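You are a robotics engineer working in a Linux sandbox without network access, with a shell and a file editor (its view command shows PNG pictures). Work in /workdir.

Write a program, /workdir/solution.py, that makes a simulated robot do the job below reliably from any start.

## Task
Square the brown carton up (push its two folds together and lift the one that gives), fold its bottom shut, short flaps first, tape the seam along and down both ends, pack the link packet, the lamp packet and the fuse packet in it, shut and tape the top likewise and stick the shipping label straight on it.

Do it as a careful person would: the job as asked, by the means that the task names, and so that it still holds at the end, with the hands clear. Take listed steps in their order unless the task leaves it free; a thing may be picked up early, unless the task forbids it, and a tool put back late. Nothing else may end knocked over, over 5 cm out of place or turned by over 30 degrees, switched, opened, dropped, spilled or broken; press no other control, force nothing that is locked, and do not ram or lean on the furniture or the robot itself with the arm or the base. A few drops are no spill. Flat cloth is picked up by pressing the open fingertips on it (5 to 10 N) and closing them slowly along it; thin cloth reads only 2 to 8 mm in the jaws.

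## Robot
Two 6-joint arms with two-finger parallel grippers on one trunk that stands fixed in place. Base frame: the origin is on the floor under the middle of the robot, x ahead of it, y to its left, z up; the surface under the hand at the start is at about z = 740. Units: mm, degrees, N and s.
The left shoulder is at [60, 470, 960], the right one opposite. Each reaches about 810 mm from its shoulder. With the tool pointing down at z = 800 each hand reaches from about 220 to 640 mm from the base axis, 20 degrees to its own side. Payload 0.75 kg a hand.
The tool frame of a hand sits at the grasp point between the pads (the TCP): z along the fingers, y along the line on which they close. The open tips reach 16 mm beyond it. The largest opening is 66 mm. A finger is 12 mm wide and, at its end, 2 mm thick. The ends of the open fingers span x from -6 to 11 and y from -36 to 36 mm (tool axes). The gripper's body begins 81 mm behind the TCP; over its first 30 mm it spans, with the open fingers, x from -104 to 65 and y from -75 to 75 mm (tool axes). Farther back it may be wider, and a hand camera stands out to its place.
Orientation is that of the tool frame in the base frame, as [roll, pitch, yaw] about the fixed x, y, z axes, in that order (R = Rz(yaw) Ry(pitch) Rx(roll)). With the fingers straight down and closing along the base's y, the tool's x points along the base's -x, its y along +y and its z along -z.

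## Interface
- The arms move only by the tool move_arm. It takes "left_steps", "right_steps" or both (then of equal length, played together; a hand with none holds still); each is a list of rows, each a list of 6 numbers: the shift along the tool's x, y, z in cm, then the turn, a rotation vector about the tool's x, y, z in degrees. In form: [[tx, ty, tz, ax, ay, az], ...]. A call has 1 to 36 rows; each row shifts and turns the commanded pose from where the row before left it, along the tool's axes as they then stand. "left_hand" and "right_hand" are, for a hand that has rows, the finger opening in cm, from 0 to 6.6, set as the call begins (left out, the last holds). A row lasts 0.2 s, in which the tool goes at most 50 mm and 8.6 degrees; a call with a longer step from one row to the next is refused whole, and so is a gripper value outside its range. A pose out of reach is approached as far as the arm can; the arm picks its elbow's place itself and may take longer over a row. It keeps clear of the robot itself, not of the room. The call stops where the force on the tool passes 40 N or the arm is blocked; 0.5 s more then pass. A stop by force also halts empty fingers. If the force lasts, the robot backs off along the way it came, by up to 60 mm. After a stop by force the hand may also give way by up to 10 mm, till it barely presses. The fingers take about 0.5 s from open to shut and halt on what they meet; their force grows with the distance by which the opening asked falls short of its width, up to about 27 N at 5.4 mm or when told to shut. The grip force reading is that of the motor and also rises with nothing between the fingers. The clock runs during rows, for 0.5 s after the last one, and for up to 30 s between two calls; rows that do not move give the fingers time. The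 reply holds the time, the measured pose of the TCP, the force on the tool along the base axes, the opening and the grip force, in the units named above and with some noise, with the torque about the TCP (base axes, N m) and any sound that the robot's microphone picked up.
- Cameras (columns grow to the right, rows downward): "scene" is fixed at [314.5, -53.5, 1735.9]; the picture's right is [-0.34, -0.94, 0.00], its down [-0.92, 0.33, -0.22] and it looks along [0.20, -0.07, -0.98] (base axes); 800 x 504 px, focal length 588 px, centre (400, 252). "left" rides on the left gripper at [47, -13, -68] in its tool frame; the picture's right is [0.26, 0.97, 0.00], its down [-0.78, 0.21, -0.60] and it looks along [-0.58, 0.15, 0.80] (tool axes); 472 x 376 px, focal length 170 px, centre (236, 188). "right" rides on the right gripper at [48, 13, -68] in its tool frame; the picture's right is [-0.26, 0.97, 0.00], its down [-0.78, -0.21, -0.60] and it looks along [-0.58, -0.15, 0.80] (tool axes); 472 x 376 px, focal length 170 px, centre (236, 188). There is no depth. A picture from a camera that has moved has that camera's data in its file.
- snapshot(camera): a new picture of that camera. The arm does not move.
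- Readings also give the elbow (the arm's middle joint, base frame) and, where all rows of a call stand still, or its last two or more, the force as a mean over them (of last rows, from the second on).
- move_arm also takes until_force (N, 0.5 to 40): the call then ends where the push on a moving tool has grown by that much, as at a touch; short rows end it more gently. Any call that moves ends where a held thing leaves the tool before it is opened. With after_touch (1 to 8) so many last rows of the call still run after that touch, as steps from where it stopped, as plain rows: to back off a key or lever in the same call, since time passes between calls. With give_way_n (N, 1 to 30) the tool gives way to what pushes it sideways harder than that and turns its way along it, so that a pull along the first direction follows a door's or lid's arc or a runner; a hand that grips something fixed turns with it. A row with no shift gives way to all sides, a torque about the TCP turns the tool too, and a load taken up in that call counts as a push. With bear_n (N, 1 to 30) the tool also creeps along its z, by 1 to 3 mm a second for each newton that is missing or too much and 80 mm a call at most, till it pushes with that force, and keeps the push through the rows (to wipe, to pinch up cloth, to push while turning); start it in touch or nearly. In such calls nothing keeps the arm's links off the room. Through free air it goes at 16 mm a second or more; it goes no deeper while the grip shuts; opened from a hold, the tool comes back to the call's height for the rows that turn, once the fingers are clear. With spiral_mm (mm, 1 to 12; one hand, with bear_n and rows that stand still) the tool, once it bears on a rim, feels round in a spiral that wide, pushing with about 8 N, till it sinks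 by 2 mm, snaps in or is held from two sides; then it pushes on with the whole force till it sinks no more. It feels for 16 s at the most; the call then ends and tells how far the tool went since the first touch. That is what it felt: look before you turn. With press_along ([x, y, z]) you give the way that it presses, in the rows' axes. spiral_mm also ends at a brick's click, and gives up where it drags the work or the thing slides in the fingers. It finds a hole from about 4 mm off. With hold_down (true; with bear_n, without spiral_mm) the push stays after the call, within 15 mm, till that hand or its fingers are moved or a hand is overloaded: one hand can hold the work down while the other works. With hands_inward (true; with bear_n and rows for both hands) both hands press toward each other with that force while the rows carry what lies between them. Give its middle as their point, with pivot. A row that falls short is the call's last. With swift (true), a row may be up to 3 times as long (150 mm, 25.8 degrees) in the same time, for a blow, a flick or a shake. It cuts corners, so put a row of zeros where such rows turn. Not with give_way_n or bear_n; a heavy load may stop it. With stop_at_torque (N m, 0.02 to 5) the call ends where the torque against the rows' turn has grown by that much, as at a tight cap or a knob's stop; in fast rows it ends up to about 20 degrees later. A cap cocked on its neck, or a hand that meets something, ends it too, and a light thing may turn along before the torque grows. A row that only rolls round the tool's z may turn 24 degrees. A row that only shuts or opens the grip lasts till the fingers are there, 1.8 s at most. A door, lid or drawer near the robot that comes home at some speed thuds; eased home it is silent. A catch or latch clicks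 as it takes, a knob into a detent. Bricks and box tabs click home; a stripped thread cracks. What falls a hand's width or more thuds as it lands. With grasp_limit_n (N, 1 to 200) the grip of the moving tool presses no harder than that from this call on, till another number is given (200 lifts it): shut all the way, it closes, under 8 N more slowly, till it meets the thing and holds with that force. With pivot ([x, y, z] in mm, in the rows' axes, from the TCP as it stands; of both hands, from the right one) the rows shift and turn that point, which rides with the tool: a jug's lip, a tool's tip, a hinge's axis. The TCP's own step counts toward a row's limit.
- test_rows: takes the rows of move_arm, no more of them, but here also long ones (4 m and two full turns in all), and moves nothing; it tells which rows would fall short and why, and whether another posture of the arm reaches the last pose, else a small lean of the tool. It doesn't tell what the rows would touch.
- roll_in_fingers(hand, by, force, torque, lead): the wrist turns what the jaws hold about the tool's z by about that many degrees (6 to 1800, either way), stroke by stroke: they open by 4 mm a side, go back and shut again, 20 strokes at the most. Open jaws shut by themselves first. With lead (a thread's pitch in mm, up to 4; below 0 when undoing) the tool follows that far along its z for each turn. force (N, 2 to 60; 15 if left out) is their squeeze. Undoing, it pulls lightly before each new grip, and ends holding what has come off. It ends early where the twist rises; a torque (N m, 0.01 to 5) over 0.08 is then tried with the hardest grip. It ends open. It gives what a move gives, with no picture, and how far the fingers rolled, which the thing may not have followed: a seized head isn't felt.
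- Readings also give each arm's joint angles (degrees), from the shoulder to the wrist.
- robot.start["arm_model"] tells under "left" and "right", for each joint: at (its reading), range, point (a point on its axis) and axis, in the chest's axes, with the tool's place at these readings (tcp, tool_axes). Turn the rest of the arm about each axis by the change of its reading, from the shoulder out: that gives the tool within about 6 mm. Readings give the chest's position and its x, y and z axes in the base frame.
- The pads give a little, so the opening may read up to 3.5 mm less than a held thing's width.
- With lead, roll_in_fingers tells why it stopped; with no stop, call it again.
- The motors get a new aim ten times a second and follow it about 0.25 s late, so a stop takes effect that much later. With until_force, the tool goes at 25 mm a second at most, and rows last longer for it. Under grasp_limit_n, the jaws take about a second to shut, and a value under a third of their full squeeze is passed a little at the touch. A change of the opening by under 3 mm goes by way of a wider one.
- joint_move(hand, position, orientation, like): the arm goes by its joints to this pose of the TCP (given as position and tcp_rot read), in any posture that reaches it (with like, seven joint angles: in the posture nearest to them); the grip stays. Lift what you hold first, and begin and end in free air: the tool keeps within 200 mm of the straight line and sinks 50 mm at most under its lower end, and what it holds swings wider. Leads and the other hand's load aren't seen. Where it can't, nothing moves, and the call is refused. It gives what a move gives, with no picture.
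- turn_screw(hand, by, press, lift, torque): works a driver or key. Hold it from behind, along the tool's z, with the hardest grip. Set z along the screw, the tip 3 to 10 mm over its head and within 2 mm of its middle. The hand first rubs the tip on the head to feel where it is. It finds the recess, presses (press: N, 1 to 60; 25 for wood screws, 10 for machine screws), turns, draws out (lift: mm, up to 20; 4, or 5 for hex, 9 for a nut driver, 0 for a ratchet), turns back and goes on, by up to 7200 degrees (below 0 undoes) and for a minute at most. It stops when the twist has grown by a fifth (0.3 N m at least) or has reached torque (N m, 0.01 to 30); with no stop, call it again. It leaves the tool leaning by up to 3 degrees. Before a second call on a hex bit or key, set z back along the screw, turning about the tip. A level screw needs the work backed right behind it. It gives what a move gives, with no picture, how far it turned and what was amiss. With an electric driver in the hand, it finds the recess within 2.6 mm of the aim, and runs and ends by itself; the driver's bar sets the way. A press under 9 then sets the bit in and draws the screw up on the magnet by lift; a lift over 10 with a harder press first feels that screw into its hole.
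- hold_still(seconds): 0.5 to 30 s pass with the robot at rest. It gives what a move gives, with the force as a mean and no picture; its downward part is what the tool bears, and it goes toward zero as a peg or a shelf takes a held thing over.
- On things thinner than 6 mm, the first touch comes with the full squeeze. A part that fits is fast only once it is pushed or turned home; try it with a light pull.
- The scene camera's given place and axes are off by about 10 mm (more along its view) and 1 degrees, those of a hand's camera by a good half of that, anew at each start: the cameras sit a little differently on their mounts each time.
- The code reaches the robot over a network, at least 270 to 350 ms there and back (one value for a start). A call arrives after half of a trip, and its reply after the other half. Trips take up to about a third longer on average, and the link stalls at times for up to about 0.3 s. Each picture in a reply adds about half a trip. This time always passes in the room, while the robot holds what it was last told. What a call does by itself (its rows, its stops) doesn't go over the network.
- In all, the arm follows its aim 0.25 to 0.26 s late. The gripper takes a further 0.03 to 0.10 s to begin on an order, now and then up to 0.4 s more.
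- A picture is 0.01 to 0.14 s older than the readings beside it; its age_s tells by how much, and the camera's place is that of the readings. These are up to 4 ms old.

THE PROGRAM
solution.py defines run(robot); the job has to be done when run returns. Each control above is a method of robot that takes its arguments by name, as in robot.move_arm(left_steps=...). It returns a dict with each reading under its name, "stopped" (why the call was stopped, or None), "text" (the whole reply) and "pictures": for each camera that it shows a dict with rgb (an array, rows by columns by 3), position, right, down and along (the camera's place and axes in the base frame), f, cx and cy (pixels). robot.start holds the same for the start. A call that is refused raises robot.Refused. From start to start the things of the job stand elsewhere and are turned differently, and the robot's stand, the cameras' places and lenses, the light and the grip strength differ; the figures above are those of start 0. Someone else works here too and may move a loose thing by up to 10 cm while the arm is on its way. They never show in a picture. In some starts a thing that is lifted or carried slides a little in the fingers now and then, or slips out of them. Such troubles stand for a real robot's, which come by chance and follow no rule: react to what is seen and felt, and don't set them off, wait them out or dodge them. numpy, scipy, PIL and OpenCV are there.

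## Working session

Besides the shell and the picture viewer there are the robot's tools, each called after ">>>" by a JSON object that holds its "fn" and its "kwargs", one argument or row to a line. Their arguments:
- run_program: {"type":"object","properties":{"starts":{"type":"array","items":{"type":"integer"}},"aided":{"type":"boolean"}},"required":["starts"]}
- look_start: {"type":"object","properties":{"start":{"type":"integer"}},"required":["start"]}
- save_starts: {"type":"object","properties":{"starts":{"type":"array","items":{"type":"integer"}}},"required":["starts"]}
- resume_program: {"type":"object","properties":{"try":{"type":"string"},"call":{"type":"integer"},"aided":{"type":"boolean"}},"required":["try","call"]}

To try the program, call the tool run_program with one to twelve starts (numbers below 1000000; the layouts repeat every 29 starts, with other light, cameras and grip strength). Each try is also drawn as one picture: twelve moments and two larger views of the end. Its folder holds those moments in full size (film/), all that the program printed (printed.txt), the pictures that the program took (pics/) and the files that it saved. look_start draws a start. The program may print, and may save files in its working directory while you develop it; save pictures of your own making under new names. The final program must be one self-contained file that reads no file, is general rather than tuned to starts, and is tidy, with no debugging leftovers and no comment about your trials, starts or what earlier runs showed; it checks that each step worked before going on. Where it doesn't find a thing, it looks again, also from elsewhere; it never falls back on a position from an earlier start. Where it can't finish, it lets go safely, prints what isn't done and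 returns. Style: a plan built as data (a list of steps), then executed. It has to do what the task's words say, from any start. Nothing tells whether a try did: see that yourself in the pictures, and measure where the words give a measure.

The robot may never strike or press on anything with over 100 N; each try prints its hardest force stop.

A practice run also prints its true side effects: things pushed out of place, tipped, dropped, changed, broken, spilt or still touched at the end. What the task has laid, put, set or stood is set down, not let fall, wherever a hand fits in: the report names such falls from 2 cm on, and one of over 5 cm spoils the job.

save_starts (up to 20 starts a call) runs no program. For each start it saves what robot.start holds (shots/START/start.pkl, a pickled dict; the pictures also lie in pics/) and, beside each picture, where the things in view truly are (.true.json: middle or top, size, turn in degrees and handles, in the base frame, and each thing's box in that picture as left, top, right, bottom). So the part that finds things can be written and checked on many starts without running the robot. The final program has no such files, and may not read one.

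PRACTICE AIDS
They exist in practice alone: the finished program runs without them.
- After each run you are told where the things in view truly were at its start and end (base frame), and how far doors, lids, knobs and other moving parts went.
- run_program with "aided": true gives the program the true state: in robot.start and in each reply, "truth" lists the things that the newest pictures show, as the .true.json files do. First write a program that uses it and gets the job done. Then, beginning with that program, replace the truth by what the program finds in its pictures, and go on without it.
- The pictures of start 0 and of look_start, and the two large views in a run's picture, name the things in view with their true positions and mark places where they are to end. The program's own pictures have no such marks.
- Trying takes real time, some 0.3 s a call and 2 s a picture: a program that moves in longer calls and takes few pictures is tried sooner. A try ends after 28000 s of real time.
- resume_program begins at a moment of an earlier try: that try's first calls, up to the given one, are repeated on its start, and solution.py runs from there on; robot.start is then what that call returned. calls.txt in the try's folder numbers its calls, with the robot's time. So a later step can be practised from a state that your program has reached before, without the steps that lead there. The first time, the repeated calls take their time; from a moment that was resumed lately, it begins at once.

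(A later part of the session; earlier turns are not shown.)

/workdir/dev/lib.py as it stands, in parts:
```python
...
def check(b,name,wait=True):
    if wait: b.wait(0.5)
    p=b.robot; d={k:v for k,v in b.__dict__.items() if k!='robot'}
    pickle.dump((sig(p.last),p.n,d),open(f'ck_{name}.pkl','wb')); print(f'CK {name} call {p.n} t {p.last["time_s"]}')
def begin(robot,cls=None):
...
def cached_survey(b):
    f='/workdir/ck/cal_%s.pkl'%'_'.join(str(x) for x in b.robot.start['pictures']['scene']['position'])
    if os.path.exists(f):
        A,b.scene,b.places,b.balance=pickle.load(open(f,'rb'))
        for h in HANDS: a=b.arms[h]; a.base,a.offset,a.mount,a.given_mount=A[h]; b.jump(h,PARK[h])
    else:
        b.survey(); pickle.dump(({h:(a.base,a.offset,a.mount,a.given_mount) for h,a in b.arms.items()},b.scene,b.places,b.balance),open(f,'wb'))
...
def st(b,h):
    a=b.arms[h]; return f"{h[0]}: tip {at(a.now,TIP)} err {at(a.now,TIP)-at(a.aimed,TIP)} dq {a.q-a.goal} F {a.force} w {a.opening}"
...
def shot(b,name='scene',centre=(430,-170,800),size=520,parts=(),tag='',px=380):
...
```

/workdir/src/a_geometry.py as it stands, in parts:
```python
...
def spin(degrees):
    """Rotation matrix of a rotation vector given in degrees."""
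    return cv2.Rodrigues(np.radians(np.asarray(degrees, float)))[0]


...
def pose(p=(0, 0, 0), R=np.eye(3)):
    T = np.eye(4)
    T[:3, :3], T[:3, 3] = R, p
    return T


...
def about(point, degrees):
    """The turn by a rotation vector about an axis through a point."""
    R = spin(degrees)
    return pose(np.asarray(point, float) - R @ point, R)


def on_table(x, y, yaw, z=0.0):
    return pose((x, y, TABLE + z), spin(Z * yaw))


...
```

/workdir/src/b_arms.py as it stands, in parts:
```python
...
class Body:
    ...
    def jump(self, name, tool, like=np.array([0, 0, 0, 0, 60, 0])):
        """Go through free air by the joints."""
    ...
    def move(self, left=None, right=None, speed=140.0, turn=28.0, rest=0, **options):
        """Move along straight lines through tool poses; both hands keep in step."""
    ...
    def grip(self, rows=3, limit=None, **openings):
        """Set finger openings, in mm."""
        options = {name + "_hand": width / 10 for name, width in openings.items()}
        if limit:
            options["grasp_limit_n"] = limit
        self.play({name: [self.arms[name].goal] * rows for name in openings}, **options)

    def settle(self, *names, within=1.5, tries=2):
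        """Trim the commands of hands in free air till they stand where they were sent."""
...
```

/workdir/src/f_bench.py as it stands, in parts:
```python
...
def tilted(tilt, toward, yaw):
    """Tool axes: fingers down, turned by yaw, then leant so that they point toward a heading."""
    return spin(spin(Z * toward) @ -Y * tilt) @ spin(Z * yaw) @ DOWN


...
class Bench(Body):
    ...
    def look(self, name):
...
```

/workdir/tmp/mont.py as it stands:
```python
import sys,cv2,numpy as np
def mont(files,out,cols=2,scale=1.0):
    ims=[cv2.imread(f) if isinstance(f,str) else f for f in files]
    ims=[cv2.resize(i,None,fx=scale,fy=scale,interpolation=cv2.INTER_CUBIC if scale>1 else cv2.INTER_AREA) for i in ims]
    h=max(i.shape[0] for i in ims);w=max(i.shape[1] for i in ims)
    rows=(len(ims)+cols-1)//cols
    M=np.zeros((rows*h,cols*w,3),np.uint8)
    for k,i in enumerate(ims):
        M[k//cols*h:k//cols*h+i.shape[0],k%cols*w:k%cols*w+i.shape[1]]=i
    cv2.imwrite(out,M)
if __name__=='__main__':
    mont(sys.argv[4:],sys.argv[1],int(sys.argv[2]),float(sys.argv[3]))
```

View /workdir/start0/pics/000_scene.png

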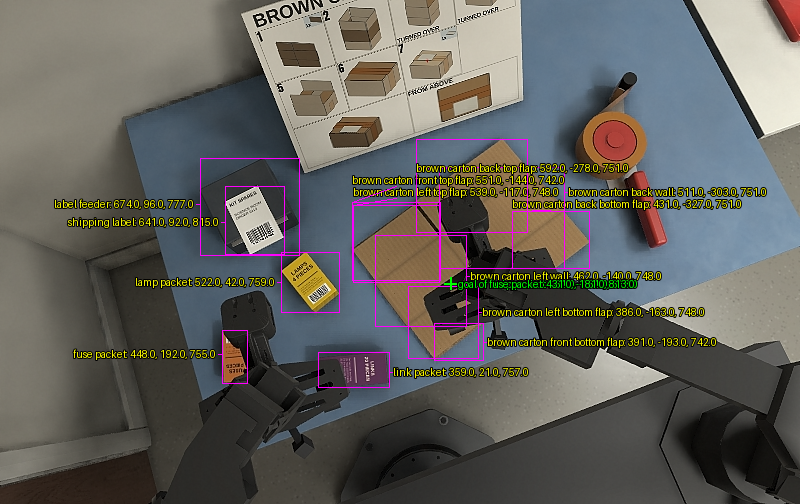

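```bash
cd /workdir; ls runs runs/006*; ls tmp; cat tmp/gun.py; cat shots/6/pics/*scene.true.json | head -c 5000
```

```text
runs:
002_start8
003_start8
004_start0
004_start6
004_start8
005_start6
006_start6
006_start8

runs/006_start6:
calls.txt
ck_g0.pkl
ck_g1.pkl
film
film.png
log.txt
m.png
pics
printed.txt
solution.py

runs/006_start8:
calls.txt
ck_a.pkl
ck_b.pkl
film
film.png
log.txt
m.png
pics
printed.txt
solution.py
__pycache__
a.png
b.png
cal.py
col.py
fing.py
greedy.py
gun.py
k.py
mont.py
o.py
servo.py
study.pkl
study.py
study2.py
study3.py
z.py
import sys;sys.path.append('dev')
from lib import *
s0,log,shots=pickle.load(open('runs/003_start8/data.pkl','rb'))
A,scene,places,bal=pickle.load(open('ck/cal_274.1_-109.6_1775.2.pkl','rb'))
a=Arm('right',s0); a.base,a.offset,a.mount,a.given_mount=A['right']; V=[]
for h,c,r,_ in shots[1:7]:
    v=View(h,c); a.read(r); v.camera=a.place(a.refine(v.given@inv(a.given_mount),a.q))@a.mount; V.append(v)
G=on_table(514.9,-555,10)
def rect(v,z,u0,u1,v0,v1,s):
    us=np.arange(u0,u1,1/s); vs=np.arange(v1,v0,-1/s); g=np.stack(np.broadcast_arrays(us[None],vs[:,None],z),-1)
    im=cv2.cvtColor(np.uint8(255*(sample(v.rgb,v.project(at(G,g)))/255)**.6),cv2.COLOR_RGB2BGR)
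    for u in range(u0,u1,20):
        cv2.putText(im,str(u),(int((u-u0)*s),12),0,.35,(0,255,255))
        for w in range(v0,v1,20): cv2.circle(im,(int((u-u0)*s),int((v1-w)*s)),1,(0,255,255),-1)
    for w in range(v0,v1,20): cv2.putText(im,str(w),(0,int((v1-w)*s)),0,.35,(0,255,255))
    print(at(inv(G),v.camera[:3,3])); return im
if __name__=='__main__':
  mont([rect(V[1],55,-40,180,-80,80,3),rect(V[1],2,-40,180,-80,80,3),rect(V[0],43,-180,40,-80,80,3),rect(V[3],55,100,180,-80,-20,8)],'tmp/a.png',2)
{"time_s": 0.0, "things": [{"name": "brown carton", "centre": [420.0, -140.0, 742.0], "size": [200.0, 96.0, 4.0], "yaw": -90.0, "tilt": 0, "foot_top_z": [740.0, 743.0]}, {"name": "link packet", "centre": [428.0, 64.0, 757.0], "size": [50.0, 110.0, 35.0], "yaw": -68.0, "tilt": 0, "foot_top_z": [740.0, 775.0]}, {"name": "brown carton inside", "top": [378.0, -140.0, 813.0], "size": [188.0, 128.0], "yaw": -90.0}, {"name": "lamp packet", "centre": [398.0, 224.0, 759.0], "size": [52.0, 85.0, 38.0], "yaw": -66.0, "tilt": 0, "foot_top_z": [740.0, 778.0], "box": [284, 429, 340, 466]}, {"name": "fuse packet", "centre": [302.0, 61.0, 755.0], "size": [45.0, 85.0, 30.0], "yaw": -161.0, "tilt": 0, "foot_top_z": [740.0, 770.0], "box": [394, 359, 421, 412]}, {"name": "shipping label", "centre": [573.0, 90.0, 815.0], "size": [60.0, 100.0, 0.0], "yaw": -90.0, "tilt": 0, "foot_top_z": [814.0, 816.0], "box": [226, 299, 271, 342]}, {"name": "brown carton left bottom flap", "centre": [340.0, -110.0, 748.0], "handles": [[313.0, -132.0, 749.0]], "moves": "turns", "axis": [0.0, -1.0, 0.03], "pivot": [376.0, -110.0, 748.0], "now": 0.0, "shut_open": [90.0, 0.0], "box": [395, 259, 458, 335]}, {"name": "brown carton front bottom flap", "centre": [336.0, -140.0, 742.0], "handles": [[309.0, -108.0, 742.0]],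 "moves": "turns", "axis": [0.0, 1.0, 0.0], "pivot": [372.0, -140.0, 742.0], "now": 0.0, "shut_open": [90.0, 0.0], "box": [399, 252, 471, 336]}, {"name": "brown carton left wall", "centre": [420.0, -110.0, 748.0], "moves": "turns", "axis": [-1.0, 0.0, 0.0], "pivot": [420.0, -180.0, 749.0], "now": 2.0, "shut_open": [90.0, 0.0], "box": [352, 241, 426, 317]}, {"name": "brown carton back bottom flap", "centre": [336.0, -280.0, 751.0], "handles": [[309.0, -312.0, 751.0]], "moves": "turns", "axis": [0.0, -1.0, 0.0], "pivot": [372.0, -280.0, 751.0], "now": 0.0, "shut_open": [90.0, 0.0], "box": [428, 193, 492, 272]}, {"name": "brown carton back wall", "centre": [420.0, -280.0, 751.0], "moves": "turns", "axis": [-1.0, 0.0, 0.0], "pivot": [420.0, -380.0, 749.0], "now": 178.0, "shut_open": [90.0, 0.0], "box": [383, 163, 463, 259]}, {"name": "brown carton left top flap", "centre": [500.0, -110.0, 748.0], "handles": [[527.0, -110.0, 748.0]], "moves": "turns", "axis": [0.0, 1.0, -0.03], "pivot": [464.0, -110.0, 748.0], "now": 0.0, "shut_open": [90.0, 0.0], "box": [321, 228, 385, 299]}, {"name": "brown carton front top flap", "centre": [504.0, -140.0, 742.0], "handles": [[531.0, -140.0, 742.0]], "moves": "turns", "axis": [0.0, -1.0, 0.0], "pivot": [468.0, -140.0, 742.0], "now": 0.0, "shut_open": [90.0, 0.0], "box": [320, 226, 384, 299]}, {"name": "brown carton back top flap", "centre": [504.0, -280.0, 751.0], "handles": [[531.0, -280.0, 751.0]], "moves": "turns", "axis": [0.0, 1.0, 0.0], "pivot": [468.0, -280.0, 751.0], "now": 0.0, "shut_open": [90.0, 0.0], "box": [353, 160, 424, 238]}, {"name": "label feeder", "centre": [606.0, 90.0, 777.0], "size": [120.0, 118.0, 75.0], "yaw": -90.0, "tilt": 0, "foot_top_z": [740.0, 815.0], "box": [198, 277, 292, 369]}]}
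```

View /workdir/runs/006_start8/m.png

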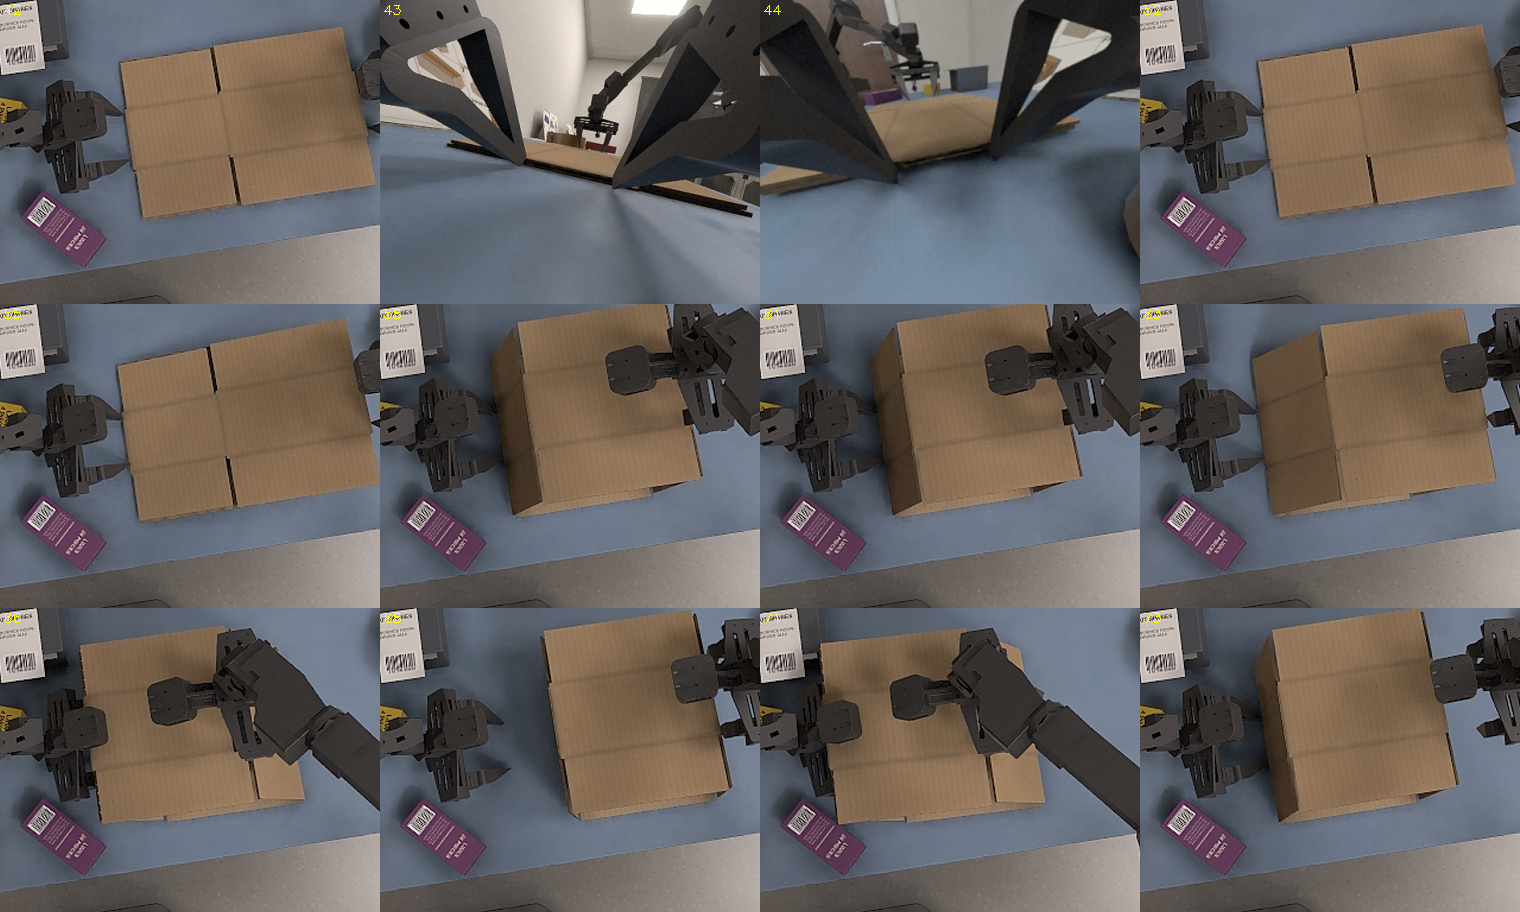

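View /workdir/runs/006_start6/film.png

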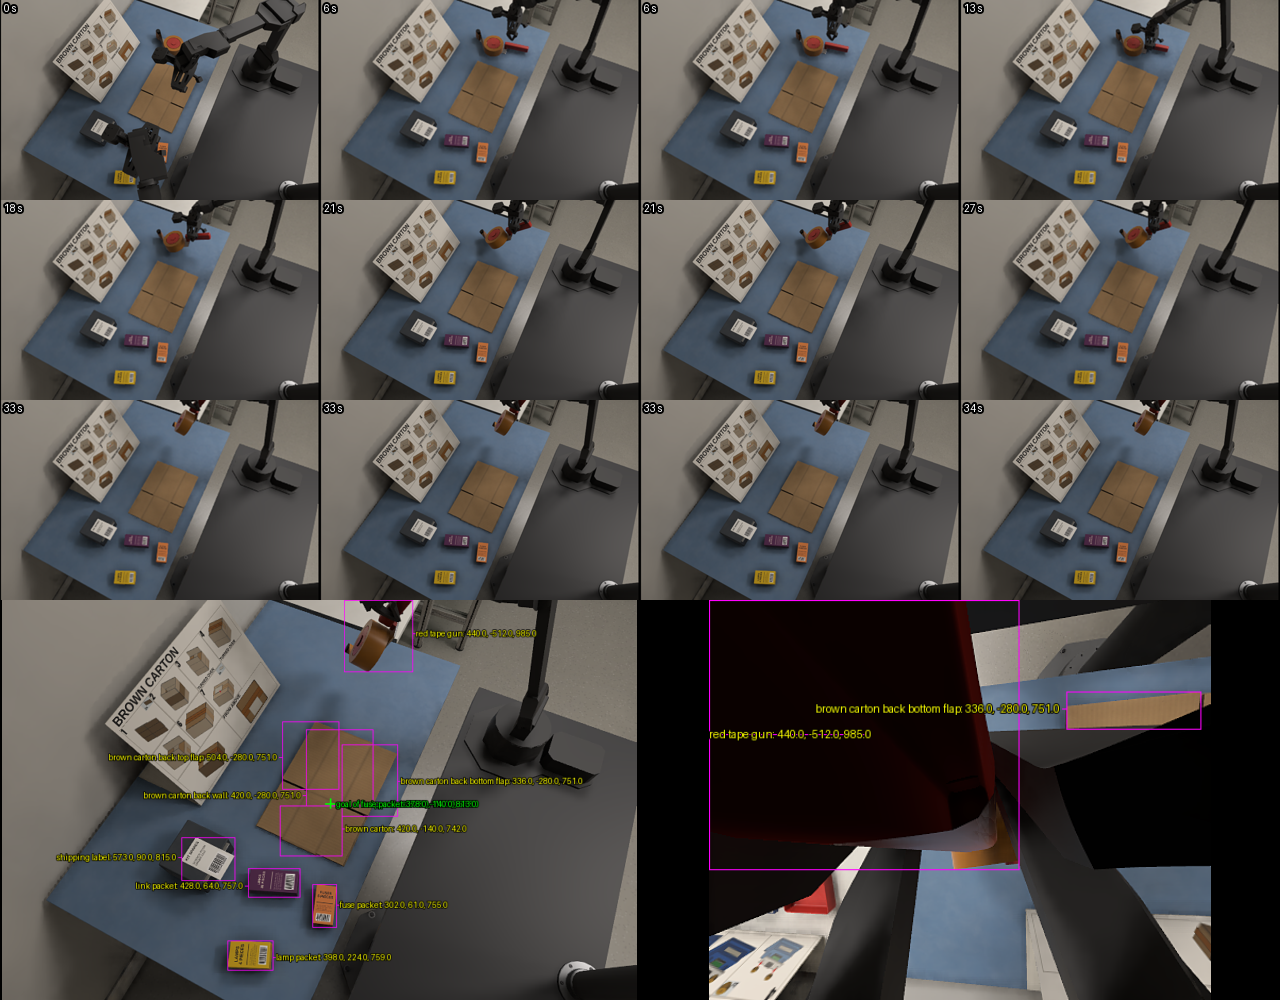

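```bash
cd /workdir; python tmp/gun.py; cat runs/006_start6/log.txt; cat runs/006_start8/log.txt
```

```text
[ 74.6  -4.6 175. ]
[ 74.6  -4.6 175. ]
[-40.3   5.4 203.1]
[ 21.9 116.8 213.1]
{'name': 'red tape gun', 'centre': [464.0, -506.0, 769.0], 'size': [307.0, 125.0, 58.0], 'yaw': 10.0, 'tilt': 0, 'foot_top_z': [740.0, 798.0], 'handles': [[375.0, -539.0, 769.0]]}
CK g0 call 9 t 10.9
r: tip [ 406.  -536.3  744.9] err [ 0.5 -1.2 -1.1] dq [-0.1  0.3 -0.3 -0.3  0.1  0.2] F [ 1.8 -0.4 -1.3] w 21.8 25.4  carton=[ 420 -140  742] y-90 t0 gun=[ 464 -507  769] y10 t0 bw=178 bb=0 bt=0 fb=0 ft=0 lw=2 lb=0 lt=0
r: tip [ 404.9 -535.7  749.7] err [-0.7 -0.5 -4.3] dq [-0.   0.8 -0.2 -0.2 -0.2  0.1] F [ 4.8 -1.2 -8.2] w 21.7 [-0.21, -0.09, 0.09]  carton=[ 420 -140  742] y-90 t0 gun=[ 463 -507  772] y10 t1 bw=178 bb=0 bt=0 fb=0 ft=0 lw=2 lb=0 lt=0
r: tip [ 403.3 -536.1  769.9] err [-2.2 -0.9 -4.1] dq [-0.1  0.7 -0.1 -0.3  0.1  0.3] F [-0.5  0.4 -6.8] w 21.8 [-0.21, -0.26, 0.0]  carton=[ 420 -140  742] y-90 t0 gun=[ 463 -507  786] y9 t7 bw=178 bb=0 bt=0 fb=0 ft=0 lw=2 lb=0 lt=0
r: tip [ 402.7 -535.9  819.3] err [-2.9 -0.7 -4.7] dq [-0.   0.5  0.4 -0.4 -0.4  0.7] F [ 0.3 -0.6 -6.8] w 21.7 [-0.11, 0.04, 0.0]  carton=[ 420 -140  742] y-90 t0 gun=[ 463 -507  819] y9 t22 bw=178 bb=0 bt=0 fb=0 ft=0 lw=2 lb=0 lt=0
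r: tip [ 401.4 -535.2  878.2] err [-4.2 -0.1 -5.8] dq [ 0.   0.7  0.4 -0.3  0.2  0.3] F [-1.1 -0.4 -8.1] w 21.7 [-0.1, 0.12, -0.04]  carton=[ 420 -140  742] y-90 t0 gun=[ 457 -507  862] y10 t37 bw=178 bb=0 bt=0 fb=0 ft=0 lw=2
r: tip [ 402.8 -535.6  880.1] err [-2.7 -0.5 -3.9] dq [ 0.   0.6  0.1 -0.4  0.3  0.4] F [-0.2  0.9 -7.4] w 21.7  carton=[ 420 -140  742] y-90 t0 gun=[ 459 -507  865] y10 t37 rw=2 rb=-0 bw=178 bb=0 bt=0 fb=0 ft=0 lw=2
CK g1 call 18 t 28.4
30 r: tip [ 397.8 -537.4 1026.8] err [-0.5 -0.9 -1.9] dq [-0.1  0.   0.4 -0.1 -0.3  0.7] F [-8.1  1.3 -7.7] w 21.7  carton=[ 420 -140  742] y-90 t0 gun=[ 440 -512  985] y7 t66 rw=2 rb=-0 bw=178 bb=0 bt=0
60 r: tip [ 397.8 -537.4 1026.8] err [-0.5 -0.9 -1.9] dq [-0.1  0.   0.4 -0.1 -0.3  0.7] F [-8.1  1.3 -7.7] w 21.7  carton=[ 420 -140  742] y-90 t0 gun=[ 440 -512  985] y7 t66 rw=2 rb=-0 bw=178 bb=0 bt=0
90 r: tip [ 397.8 -537.4 1026.8] err [-0.5 -0.9 -1.9] dq [-0.1  0.   0.4 -0.1 -0.3  0.7] F [-8.1  1.3 -7.7] w 21.7  carton=[ 420 -140  742] y-90 t0 gun=[ 440 -512  985] y7 t66 rw=2 rb=-0 bw=178 bb=0 bt=0
{'carton': array([ 471.5, -188.9,  -90.1]), 'link': array([357. ,  19.2, -45.7]), 'lamp': array([531.9, 102.4, -19.5]), 'fuse': array([354.4, 156.7,  60.5]), 'table': array([296.2, 276.3,   0. ])} [1.  1.  0.6 0.8 0.9 0.8 0.9 0.9 0.9 0.7 0.9 1.  0.8 0.8 0.8]
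l: tip [471.4 -74.7 755.2] err [-0.3 -0.   1.8] dq [-0.  -0.2  0.2  0.1  0.1  0.1] F [-7.   6.6  4.3] w 65.9
r: tip [ 470.9 -443.4  750.1] err [-0.2  1.  -1. ] dq [ 0.1  0.2 -0.1  0.   0.   0.2] F [ 1.1 -1.   2.2] w 65.9
6 l: tip [471.8 -74.2 749.1] err [ 0.1  0.4 -0.2] dq [ 0.  -0.  -0.1 -0.7 -0.   0.5] F [-7.2  6.9  3.3] w 65.9 r: tip [ 471.3 -444.   748.6] err [0.2 0.5 1.5] dq [ 0.1 -0.4  0.4  0.  -0.4 -0.1] F [-2.1  0.6  4.2] w 65.9
3 l: tip [472.  -74.7 745.9] err [ 0.3 -0.1 -0.4] dq [ 0.1  0.1 -0.4 -0.9  0.1  0.7] F [-5.2  5.   2.3] w 65.9 r: tip [ 471.2 -442.7  746.4] err [0.  1.8 2.3] dq [ 0.3 -0.5  0.4  0.1 -0.4 -0.7] F [-3.4  1.1  5.7] w 65.9
0 l: tip [473.  -75.7 743.6] err [ 1.3 -1.   0.2] dq [ 0.1  0.3 -0.9 -1.   0.2  0.9] F [-4.1  2.5  2.6] w 65.9 r: tip [ 470.8 -441.1  744.4] err [-0.4  3.4  3.3] dq [ 0.5 -0.7  0.4 -0.1 -0.1 -0.8] F [-4.6  2.6  6.8] w 65.6
-2 l: tip [473.  -76.  743.5] err [ 1.3 -1.4  2.1] dq [ 0.   0.1 -0.8 -0.8  0.2  0.8] F [-4.   3.8  4. ] w 65.9 r: tip [ 471.  -441.   743.9] err [-0.1  3.5  4.8] dq [ 0.5 -0.8  0.4 -0.   0.1 -0.9] F [-8.6  0.  12.3] w 65.9
CK a call 46 t 69.6
4 l: tip [475.5 -83.8 743.3] err [ 3.8  1.9 -0.1] dq [-0.2  0.  -0.1 -0.2 -0.3 -0.1] F [-5.8  6.3  3.9] w 65.9 r: tip [ 471.8 -433.1  743.8] err [ 0.6 -4.6  2.2] dq [-0.5 -0.5  0.3 -0.2 -0.2 -0.2] F [ 2.3 -2.3  0.2] w 65.9  carton=[ 471 -187  742] y-90 t0 rw=2 lw=2 bw=178 rb=-0 rt=-0 lt=0 lb=0 gun=[ 514 -557  769] y9 t0 bb=0 bt=0
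10 l: tip [475.5 -83.8 743.3] err [ 3.8  1.9 -0.1] dq [-0.2  0.  -0.1 -0.2 -0.3 -0.1] F [-6.4  7.4  4.9] w 65.9 r: tip [ 473.3 -433.2  743.9] err [  2.1 -10.7   2.5] dq [-1.3 -0.5  0.2 -0.3 -0.3 -0.4] F [ 3.6 -4.9  2.3] w 65.9  carton=[ 471 -187  742] y-90 t0 rw=2 lw=2 bw=178 rt=-0 lt=0 rb=-0 lb=0 gun=[ 514 -557  769] y9 t0 bt=0 bb=0
16 l: tip [475.7 -83.6 743.3] err [ 4.   2.1 -0.1] dq [-0.3  0.1 -0.2 -0.2 -0.2 -0.1] F [-6.4  6.1  5. ] w 65.9 r: tip [ 474.2 -433.2  744.1] err [  3.  -16.7   2.8] dq [-2.1 -0.6  0.2 -0.5 -0.3 -0.9] F [-1.7 -5.6  3.4] w 65.9  carton=[ 471 -187  742] y-90 t0 rw=2 lw=2 bw=178 rt=-0 lt=0 rb=-0 lb=0 gun=[ 514 -557  769] y9 t0 bt=0 bb=0
6 r: tip [ 471.4 -432.2  747.4] err [  0.3 -16.1  -2.7] dq [-2.1  0.2  0.2 -0.4 -0.3 -1.4] F [ 4.8 -5.7 -4.1] w 65.9  carton=[ 471 -187  742] y-91 t0 rw=2 lw=2 bw=178 rb=-0 rt=-0 lt=0 lb=0 gun=[ 514 -557  769] y9 t0 bb=0 bt=0
12 r: tip [ 471.7 -431.7  761.9] err [  0.5 -15.4  -2.2] dq [-2.   0.1  0.2 -0.3 -0.3 -1.5] F [ 5.2 -6.1 -4. ] w 65.9  carton=[ 471 -187  746] y-90 t2 rw=2 lw=2 bw=178 lt=0 rb=-0 rt=-0 lb=0 gun=[ 514 -557  769] y9 t0 bb=0 bt=0
20 r: tip [ 470.9 -430.4  777.6] err [ -0.3 -15.3  -2.4] dq [-2.   0.1  0.3 -0.4 -0.2 -1.3] F [ 3.5 -5.5 -5.2] w 65.9  carton=[ 471 -187  751] y-91 t5 rw=2 lw=2 bw=178 lt=0 rb=-0 rt=-0 lb=0 gun=[ 514 -557  769] y9 t0 bb=0 bt=0
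35 r: tip [ 473.2 -426.5  804.2] err [  2.  -21.8  -0.7] dq [-2.6 -0.1  0.1 -1.  -0.2 -1.7] F [ 1.1 -8.6 -4. ] w 65.9  carton=[ 472 -186  758] y-90 t10 lw=2 rw=2 bw=178 lt=0 rb=-0 lb=0 rt=-0 ft=0 bb=0 bt=0
60 r: tip [ 480.2 -414.8  841.4] err [  9.  -45.8   1.7] dq [-5.5 -0.4  0.1 -1.9 -0.2 -3.7] F [  1.1 -16.6   0.3] w 65.9  carton=[ 476 -179  769] y-90 t16 lw=2 rw=2 bw=178 lt=0 lb=0 rb=-0 rt=-0 ft=0 bb=0 fb=0
90 r: tip [ 485.3 -330.8  878.5] err [ 13.9 -26.2  18. ] dq [-3.2 -1.7 -0.9 -1.3  1.1 -2.7] F [ -8.4 -11.8  23.3] w 65.9  carton=[ 482 -181  742] y-90 t0 lw=72 rw=72 lt=0 lb=0 bw=108 rb=-0 rt=-0 bb=0 bt=0 ft=0
CK b call 59 t 89.5
90 r: tip [ 485.2 -329.8  879. ] err [ 13.8 -25.2  18.5] dq [-3.1 -1.8 -0.9 -1.4  1.1 -2.4] F [ -5.8 -11.   23.2] w 65.9  carton=[ 482 -181  742] y-90 t0 lw=73 rw=73 lt=0 lb=0 bw=107 rb=-0 rt=-0 bb=0 bt=0 ft=0
back  carton=[ 480 -182  742] y-91 t1 lw=47 rw=47 bw=133 lt=0 lb=0 rb=-0 rt=-0 bb=0 bt=0 ft=0
110 r: tip [ 475.3 -246.8  868.3] err [ 3.9 11.7 15.1] dq [ 0.8 -1.2 -1.2  0.6 -0.1 -0. ] F [-2.4  3.1  9.4] w 65.9  carton=[ 473 -226  742] y-91 t0 lw=126 rw=126 lb=0 lt=0 bw=54 rb=-0 rt=-0 bb=0 bt=0 fb=1
back  carton=[ 468 -271  742] y-90 t0 rw=96 rb=-0 rt=-0 lw=96 bw=84 lt=0 lb=0 bb=0 bt=0 fb=1
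130 r: tip [ 485.5 -243.6  836.1] err [ 14.  -26.    5.9] dq [-3.1 -0.8  0.4 -1.   0.2 -1.4] F [ -6.1 -11.8   6.3] w 65.9  carton=[ 474 -200  746] y-92 t2 lw=129 rw=129 rt=-0 lt=0 lb=1 rb=-0 bw=51 ft=0 bt=0 fb=1
back  carton=[ 477 -188  742] y-90 t0 lw=79 rw=79 lt=0 lb=1 rb=-0 rt=-0 ft=0 fb=1 bw=101 bb=0
```

View /workdir/tmp/a.png

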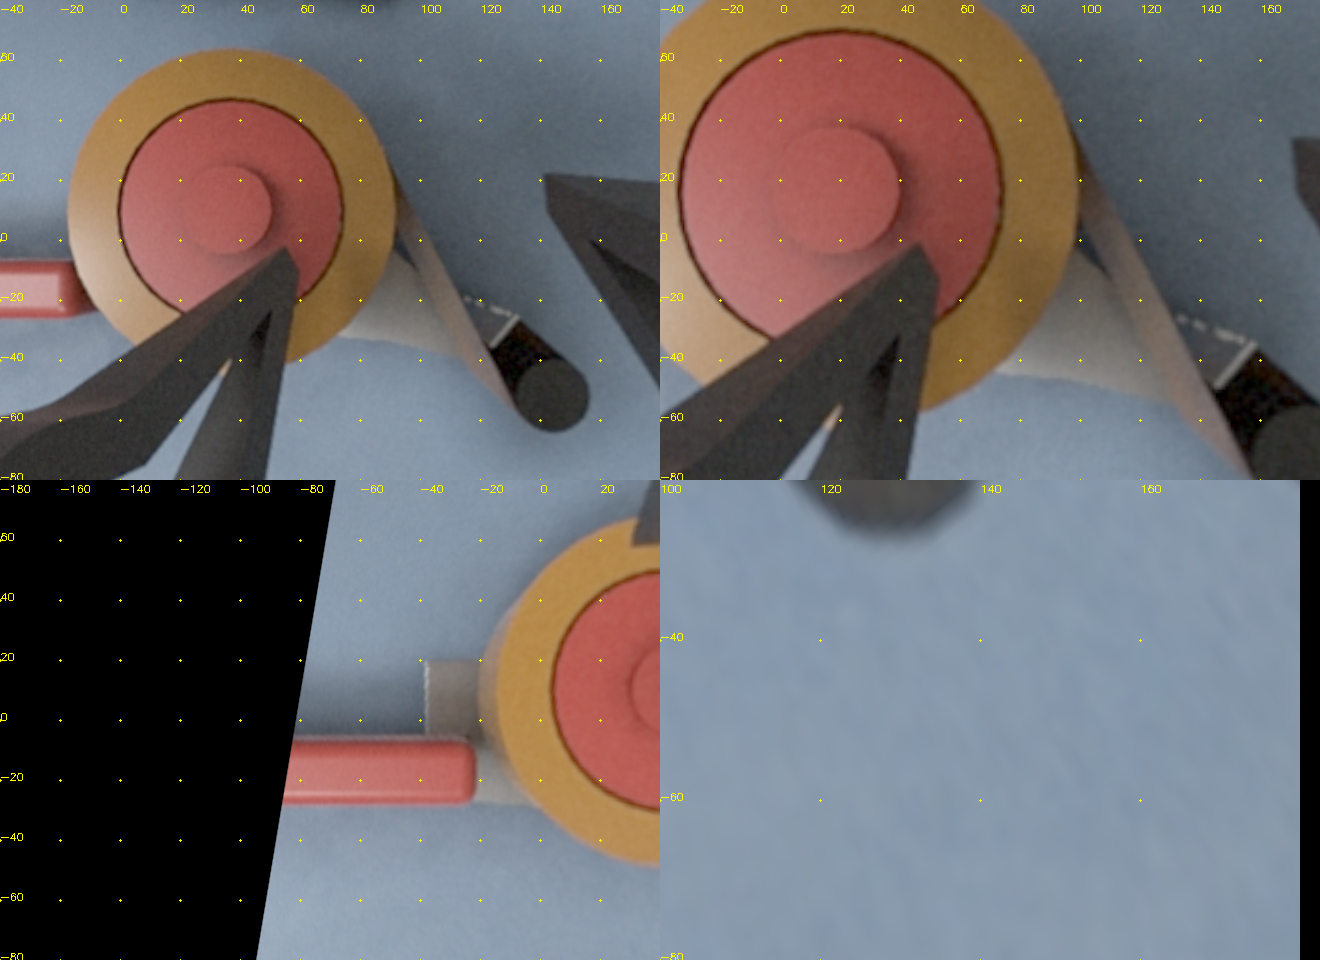

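```bash
cd /workdir; cat >> dev/lib.py <<'E'
START=int(os.getcwd().split('start')[-1].split('_')[0]) if 'start' in os.getcwd() else -1
def tg(b):
    t=b.robot.truth.get('red tape gun')
    if not t: return 'no gun'
    I=inv(b.right.now); c=at(I,t['centre']); h=at(I,t['handles'][0]) if 'handles' in t else c*0; d=c-h
    return f"gun tilt {t['tilt']} in tool: c {c} h {h} swing {np.degrees(np.arctan2(d[0],d[2])):.1f} pry {np.degrees(np.arctan2(d[1],np.hypot(d[0],d[2]))):.1f} low {t['foot_top_z'][0]}"
E
cat > solution.py <<'E'
import sys; sys.path.insert(0,'/workdir/dev')
from lib import *
def run(robot):
    b=begin(robot); cached_survey(b)
    b.look('right'); t=b.robot.truth['red tape gun']; G=on_table(*t['centre'][:2],t['yaw'])
    u0,w0,rev={6:(-90,27,0),35:(-95,20,0),8:(-85,29,0)}[START]
    g=lambda u,w,tilt=0:G@pose([u,-17,w],spin(Y*-tilt)@spin(Z*180*rev)@DOWN)
    b.jump('right',g(u0,130)); shot(b,'right'); t=b.robot.truth['red tape gun']; G=on_table(*t['centre'][:2],t['yaw'])
    b.move(right=g(u0,w0)); b.settle('right'); b.grip(right=0,rows=5); b.look('right'); print(st(b,'right'),tg(b))
    def arc(a):
        p=at(about([153,0,0],Y*a),[u0,0,w0]); return g(p[0],p[2])
    for a in (20,40,60):
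        b.move(right=[arc(a-10),arc(a)],speed=80,rest=1); b.look('right'); print(a,st(b,'right'),tg(b))
    P=arc(60)
    for dz in (30,90):
        b.move(right=pose(Z*dz)@P,speed=50,rest=2); shot(b,'right'); print(dz,st(b,'right'),tg(b))
    P=pose(Z*90)@P; check(b,'h')
    for a in (10,20,30,0):
        b.move(right=P@pose(R=spin(Y*-a)),rest=2); shot(b,'right'); print('tilt',a,st(b,'right'),tg(b))
    check(b,'i')
    P=pose([400,-330,1060],DOWN); b.move(right=P)
    b.jump('left',pose([400,-60,900],tilted(55,-90,-90)))
    for a in (0,30,60,0,-20,0):
        b.move(right=P@pose(R=spin(X*-a)),rest=2); shot(b,'left'); print('lean',a,st(b,'right'),tg(b))
    shot(b)
    check(b,'j')
E
```

```text
(no output)
```

>>> {"fn": "run_program", "kwargs": {
  "starts": [6,35,8],
  "aided": true
}}

```text
start 6: the program ran to its end; ended at 60 s after 45 calls; force stops 0; side effects: ks gun is still touched; picture: runs/007_start6/film.png
truly, at the start (base frame, mm): brown carton middle [420.0, -140.0, 742.0], turned -90.0 degrees; link packet middle [428.0, 64.0, 757.0], turned -68.0 degrees; brown carton inside top [378.0, -140.0, 813.0], turned -90.0 degrees; lamp packet middle [398.0, 224.0, 759.0], turned -66.0 degrees; fuse packet middle [302.0, 61.0, 755.0], turned -161.0 degrees; shipping label middle [573.0, 90.0, 815.0], turned -90.0 degrees; brown carton left bottom flap middle [340.0, -110.0, 748.0], turned to 0.0 degrees (shut 90.0, open 0.0); brown carton front bottom flap middle [336.0, -140.0, 742.0], turned to 0.0 degrees (shut 90.0, open 0.0); brown carton left wall middle [420.0, -110.0, 748.0], turned to 2.0 degrees (shut 90.0, open 0.0); brown carton back bottom flap middle [336.0, -280.0, 751.0], turned to 0.0 degrees (shut 90.0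, open 0.0); brown carton back wall middle [420.0, -280.0, 751.0], turned to 178.0 degrees (shut 90.0, open 0.0); brown carton left top flap middle [500.0, -110.0, 748.0], turned to 0.0 degrees (shut 90.0, open 0.0); brown carton front top flap middle [504.0, -140.0, 742.0], turned to 0.0 degrees (shut 90.0, open 0.0); brown carton back top flap middle [504.0, -280.0, 751.0], turned to 0.0 degrees (shut 90.0, open 0.0); label feeder middle [606.0, 90.0, 777.0], turned -90.0 degrees
truly, at the end (base frame, mm): link packet middle [428.0, 64.0, 757.0], turned -68.0 degrees; brown carton inside top [378.0, -140.0, 813.0], turned -90.0 degrees; lamp packet middle [398.0, 224.0, 759.0], turned -66.0 degrees; fuse packet middle [302.0, 61.0, 755.0], turned -161.0 degrees; shipping label middle [573.0, 90.0, 815.0], turned -90.0 degrees; red tape gun middle [394.0, -313.0, 951.0], turned -175.0 degrees; brown carton left wall middle [420.0, -110.0, 748.0], turned to 2.0 degrees (shut 90.0, open 0.0); brown carton left bottom flap middle [340.0, -110.0, 748.0], turned to 0.0 degrees (shut 90.0, open 0.0); brown carton left top flap middle [500.0, -110.0, 748.0], turned to 0.0 degrees (shut 90.0, open 0.0); brown carton front bottom flap middle [336.0, -140.0, 742.0], turned to 0.0 degrees (shut 90.0, open 0.0); brown carton front top flap middle [504.0, -140.0, 742.0], turned to 0.0 degrees (shut 90.0, open 0.0); brown carton back wall middle [420.0, -280.0, 751.0], turned to 178.0 degrees (shut 90.0, open 0.0); brown carton back bottom flap middle [336.0, -280.0, 751.0], turned to 0.0 degrees (shut 90.0, open 0.0); label feeder middle [606.0, 90.0, 777.0], turned -90.0 degrees; brown carton back top flap middle [504.0, -280.0, 751.0], turned to 0.0 degrees (shut 90.0, open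 0.0); carton leaflet middle [784.0, -240.0, 873.0], turned -90.0 degrees
truly, parts that move: brown carton left bottom flap turns from 90 (shut) to 0 (open) degrees: 0 at the start, 0 to 0 on the way, 0 at the end; brown carton front bottom flap turns from 90 (shut) to 0 (open) degrees: 0 at the start, 0 to 0 on the way, 0 at the end; brown carton left wall turns from 90 (shut) to 0 (open) degrees: 2 at the start, 2 to 2 on the way, 2 at the end; brown carton back bottom flap turns from 90 (shut) to 0 (open) degrees: 0 at the start, 0 to 0 on the way, 0 at the end; brown carton back wall turns from 90 (shut) to 0 (open) degrees: 178 at the start, 178 to 178 on the way, 178 at the end; brown carton left top flap turns from 90 (shut) to 0 (open) degrees: 0 at the start, 0 to 0 on the way, 0 at the end; brown carton front top flap turns from 90 (shut) to 0 (open) degrees: 0 at the start, 0 to 0 on the way, 0 at the end; brown carton back top flap turns from 90 (shut) to 0 (open) degrees: 0 at the start, 0 to 0 on the way, 0 at the end

start 35: the program ran to its end; ended at 109 s after 74 calls; force stops 0; side effects: ks gun is still touched; picture: runs/007_start35/film.png
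truly, at the start (base frame, mm): link packet middle [428.0, 64.0, 757.0], turned -68.0 degrees; brown carton inside top [378.0, -140.0, 813.0], turned -90.0 degrees; lamp packet middle [398.0, 224.0, 759.0], turned -66.0 degrees; fuse packet middle [302.0, 61.0, 755.0], turned -161.0 degrees; shipping label middle [573.0, 90.0, 815.0], turned -90.0 degrees; brown carton left bottom flap middle [340.0, -110.0, 748.0], turned to 0.0 degrees (shut 90.0, open 0.0); brown carton front bottom flap middle [336.0, -140.0, 742.0], turned to 0.0 degrees (shut 90.0, open 0.0); brown carton left wall middle [420.0, -110.0, 748.0], turned to 2.0 degrees (shut 90.0, open 0.0); brown carton back bottom flap middle [336.0, -280.0, 751.0], turned to 0.0 degrees (shut 90.0, open 0.0); brown carton back wall middle [420.0, -280.0, 751.0], turned to 178.0 degrees (shut 90.0, open 0.0); brown carton left top flap middle [500.0, -110.0, 748.0], turned to 0.0 degrees (shut 90.0, open 0.0); brown carton front top flap middle [504.0, -140.0, 742.0], turned to 0.0 degrees (shut 90.0, open 0.0); brown carton back top flap middle [504.0, -280.0, 751.0], turned to 0.0 degrees (shut 90.0, open 0.0); label feeder middle [606.0, 90.0, 777.0], turned -90.0 degrees
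truly, at the end (base frame, mm): link packet middle [428.0, 64.0, 757.0], turned -68.0 degrees; brown carton inside top [378.0, -140.0, 813.0], turned -90.0 degrees; lamp packet middle [398.0, 224.0, 759.0], turned -66.0 degrees; fuse packet middle [302.0, 61.0, 755.0], turned -161.0 degrees; shipping label middle [573.0, 90.0, 815.0], turned -90.0 degrees; red tape gun middle [399.0, -313.0, 951.0], turned -171.0 degrees; brown carton left wall middle [420.0, -110.0, 748.0], turned to 2.0 degrees (shut 90.0, open 0.0); brown carton left bottom flap middle [340.0, -110.0, 748.0], turned to 0.0 degrees (shut 90.0, open 0.0); brown carton left top flap middle [500.0, -110.0, 748.0], turned to 0.0 degrees (shut 90.0, open 0.0); brown carton front bottom flap middle [336.0, -140.0, 742.0], turned to 0.0 degrees (shut 90.0, open 0.0); brown carton front top flap middle [504.0, -140.0, 742.0], turned to 0.0 degrees (shut 90.0, open 0.0); brown carton back wall middle [420.0, -280.0, 751.0], turned to 178.0 degrees (shut 90.0, open 0.0); brown carton back bottom flap middle [336.0, -280.0, 751.0], turned to 0.0 degrees (shut 90.0, open 0.0); label feeder middle [606.0, 90.0, 777.0], turned -90.0 degrees; brown carton back top flap middle [504.0, -280.0, 751.0], turned to 0.0 degrees (shut 90.0, open 0.0); carton leaflet middle [784.0, -240.0, 873.0], turned -90.0 degrees
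truly, parts that move: brown carton left bottom flap turns from 90 (shut) to 0 (open) degrees: 0 at the start, 0 to 0 on the way, 0 at the end; brown carton front bottom flap turns from 90 (shut) to 0 (open) degrees: 0 at the start, 0 to 0 on the way, 0 at the end; brown carton left wall turns from 90 (shut) to 0 (open) degrees: 2 at the start, 2 to 2 on the way, 2 at the end; brown carton back bottom flap turns from 90 (shut) to 0 (open) degrees: 0 at the start, 0 to 0 on the way, 0 at the end; brown carton back wall turns from 90 (shut) to 0 (open) degrees: 178 at the start, 178 to 178 on the way, 178 at the end; brown carton left top flap turns from 90 (shut) to 0 (open) degrees: 0 at the start, 0 to 0 on the way, 0 at the end; brown carton front top flap turns from 90 (shut) to 0 (open) degrees: 0 at the start, 0 to 0 on the way, 0 at the end; brown carton back top flap turns from 90 (shut) to 0 (open) degrees: 0 at the start, 0 to 0 on the way, 0 at the end

start 8: the program ran to its end; ended at 64 s after 45 calls; force stops 0; side effects: ks gun is still touched; picture: runs/007_start8/film.png
truly, at the start (base frame, mm): brown carton middle [470.0, -190.0, 742.0], turned -90.0 degrees; link packet middle [356.0, 18.0, 757.0], turned 134.0 degrees; brown carton inside top [428.0, -190.0, 813.0], turned -90.0 degrees; lamp packet middle [530.0, 101.0, 759.0], turned 161.0 degrees; fuse packet middle [353.0, 155.0, 755.0], turned -119.0 degrees; shipping label middle [623.0, 40.0, 815.0], turned -90.0 degrees; brown carton left bottom flap middle [390.0, -160.0, 748.0], turned to 0.0 degrees (shut 90.0, open 0.0); brown carton front bottom flap middle [386.0, -190.0, 742.0], turned to 0.0 degrees (shut 90.0, open 0.0); brown carton left wall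 middle [470.0, -160.0, 748.0], turned to 2.0 degrees (shut 90.0, open 0.0); brown carton back bottom flap middle [386.0, -330.0, 751.0], turned to 0.0 degrees (shut 90.0, open 0.0); brown carton back wall middle [470.0, -330.0, 751.0], turned to 178.0 degrees (shut 90.0, open 0.0); brown carton left top flap middle [550.0, -160.0, 748.0], turned to 0.0 degrees (shut 90.0, open 0.0); brown carton front top flap middle [554.0, -190.0, 742.0], turned to 0.0 degrees (shut 90.0, open 0.0); brown carton back top flap middle [554.0, -330.0, 751.0], turned to 0.0 degrees (shut 90.0, open 0.0); label feeder middle [656.0, 40.0, 777.0], turned -90.0 degrees
truly, at the end (base frame, mm): brown carton middle [470.0, -190.0, 742.0], turned -90.0 degrees; link packet middle [356.0, 18.0, 757.0], turned 134.0 degrees; brown carton inside top [428.0, -190.0, 813.0], turned -90.0 degrees; lamp packet middle [530.0, 101.0, 759.0], turned 161.0 degrees; fuse packet middle [353.0, 155.0, 755.0], turned -119.0 degrees; shipping label middle [623.0, 40.0, 815.0], turned -90.0 degrees; red tape gun middle [391.0, -314.0, 952.0], turned -176.0 degrees; brown carton left bottom flap middle [390.0, -160.0, 748.0], turned to 0.0 degrees (shut 90.0, open 0.0); brown carton left wall middle [470.0, -160.0, 748.0], turned to 2.0 degrees (shut 90.0, open 0.0); brown carton front bottom flap middle [386.0, -190.0, 742.0], turned to 0.0 degrees (shut 90.0, open 0.0); brown carton left top flap middle [550.0, -160.0, 748.0], turned to 0.0 degrees (shut 90.0, open 0.0); brown carton front top flap middle [554.0, -190.0, 742.0], turned to 0.0 degrees (shut 90.0, open 0.0); brown carton back bottom flap middle [386.0, -330.0, 751.0], turned to 0.0 degrees (shut 90.0, open 0.0); label feeder middle [656.0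, 40.0, 777.0], turned -90.0 degrees; brown carton back wall middle [470.0, -330.0, 751.0], turned to 178.0 degrees (shut 90.0, open 0.0); brown carton back top flap middle [554.0, -330.0, 751.0], turned to 0.0 degrees (shut 90.0, open 0.0)
truly, parts that move: brown carton left bottom flap turns from 90 (shut) to 0 (open) degrees: 0 at the start, 0 to 0 on the way, 0 at the end; brown carton front bottom flap turns from 90 (shut) to 0 (open) degrees: 0 at the start, 0 to 0 on the way, 0 at the end; brown carton left wall turns from 90 (shut) to 0 (open) degrees: 2 at the start, 2 to 2 on the way, 2 at the end; brown carton back bottom flap turns from 90 (shut) to 0 (open) degrees: 0 at the start, 0 to 0 on the way, 0 at the end; brown carton back wall turns from 90 (shut) to 0 (open) degrees: 178 at the start, 178 to 178 on the way, 178 at the end; brown carton left top flap turns from 90 (shut) to 0 (open) degrees: 0 at the start, 0 to 0 on the way, 0 at the end; brown carton front top flap turns from 90 (shut) to 0 (open) degrees: 0 at the start, 0 to 0 on the way, 0 at the end; brown carton back top flap turns from 90 (shut) to 0 (open) degrees: 0 at the start, 0 to 0 on the way, 0 at the end
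```

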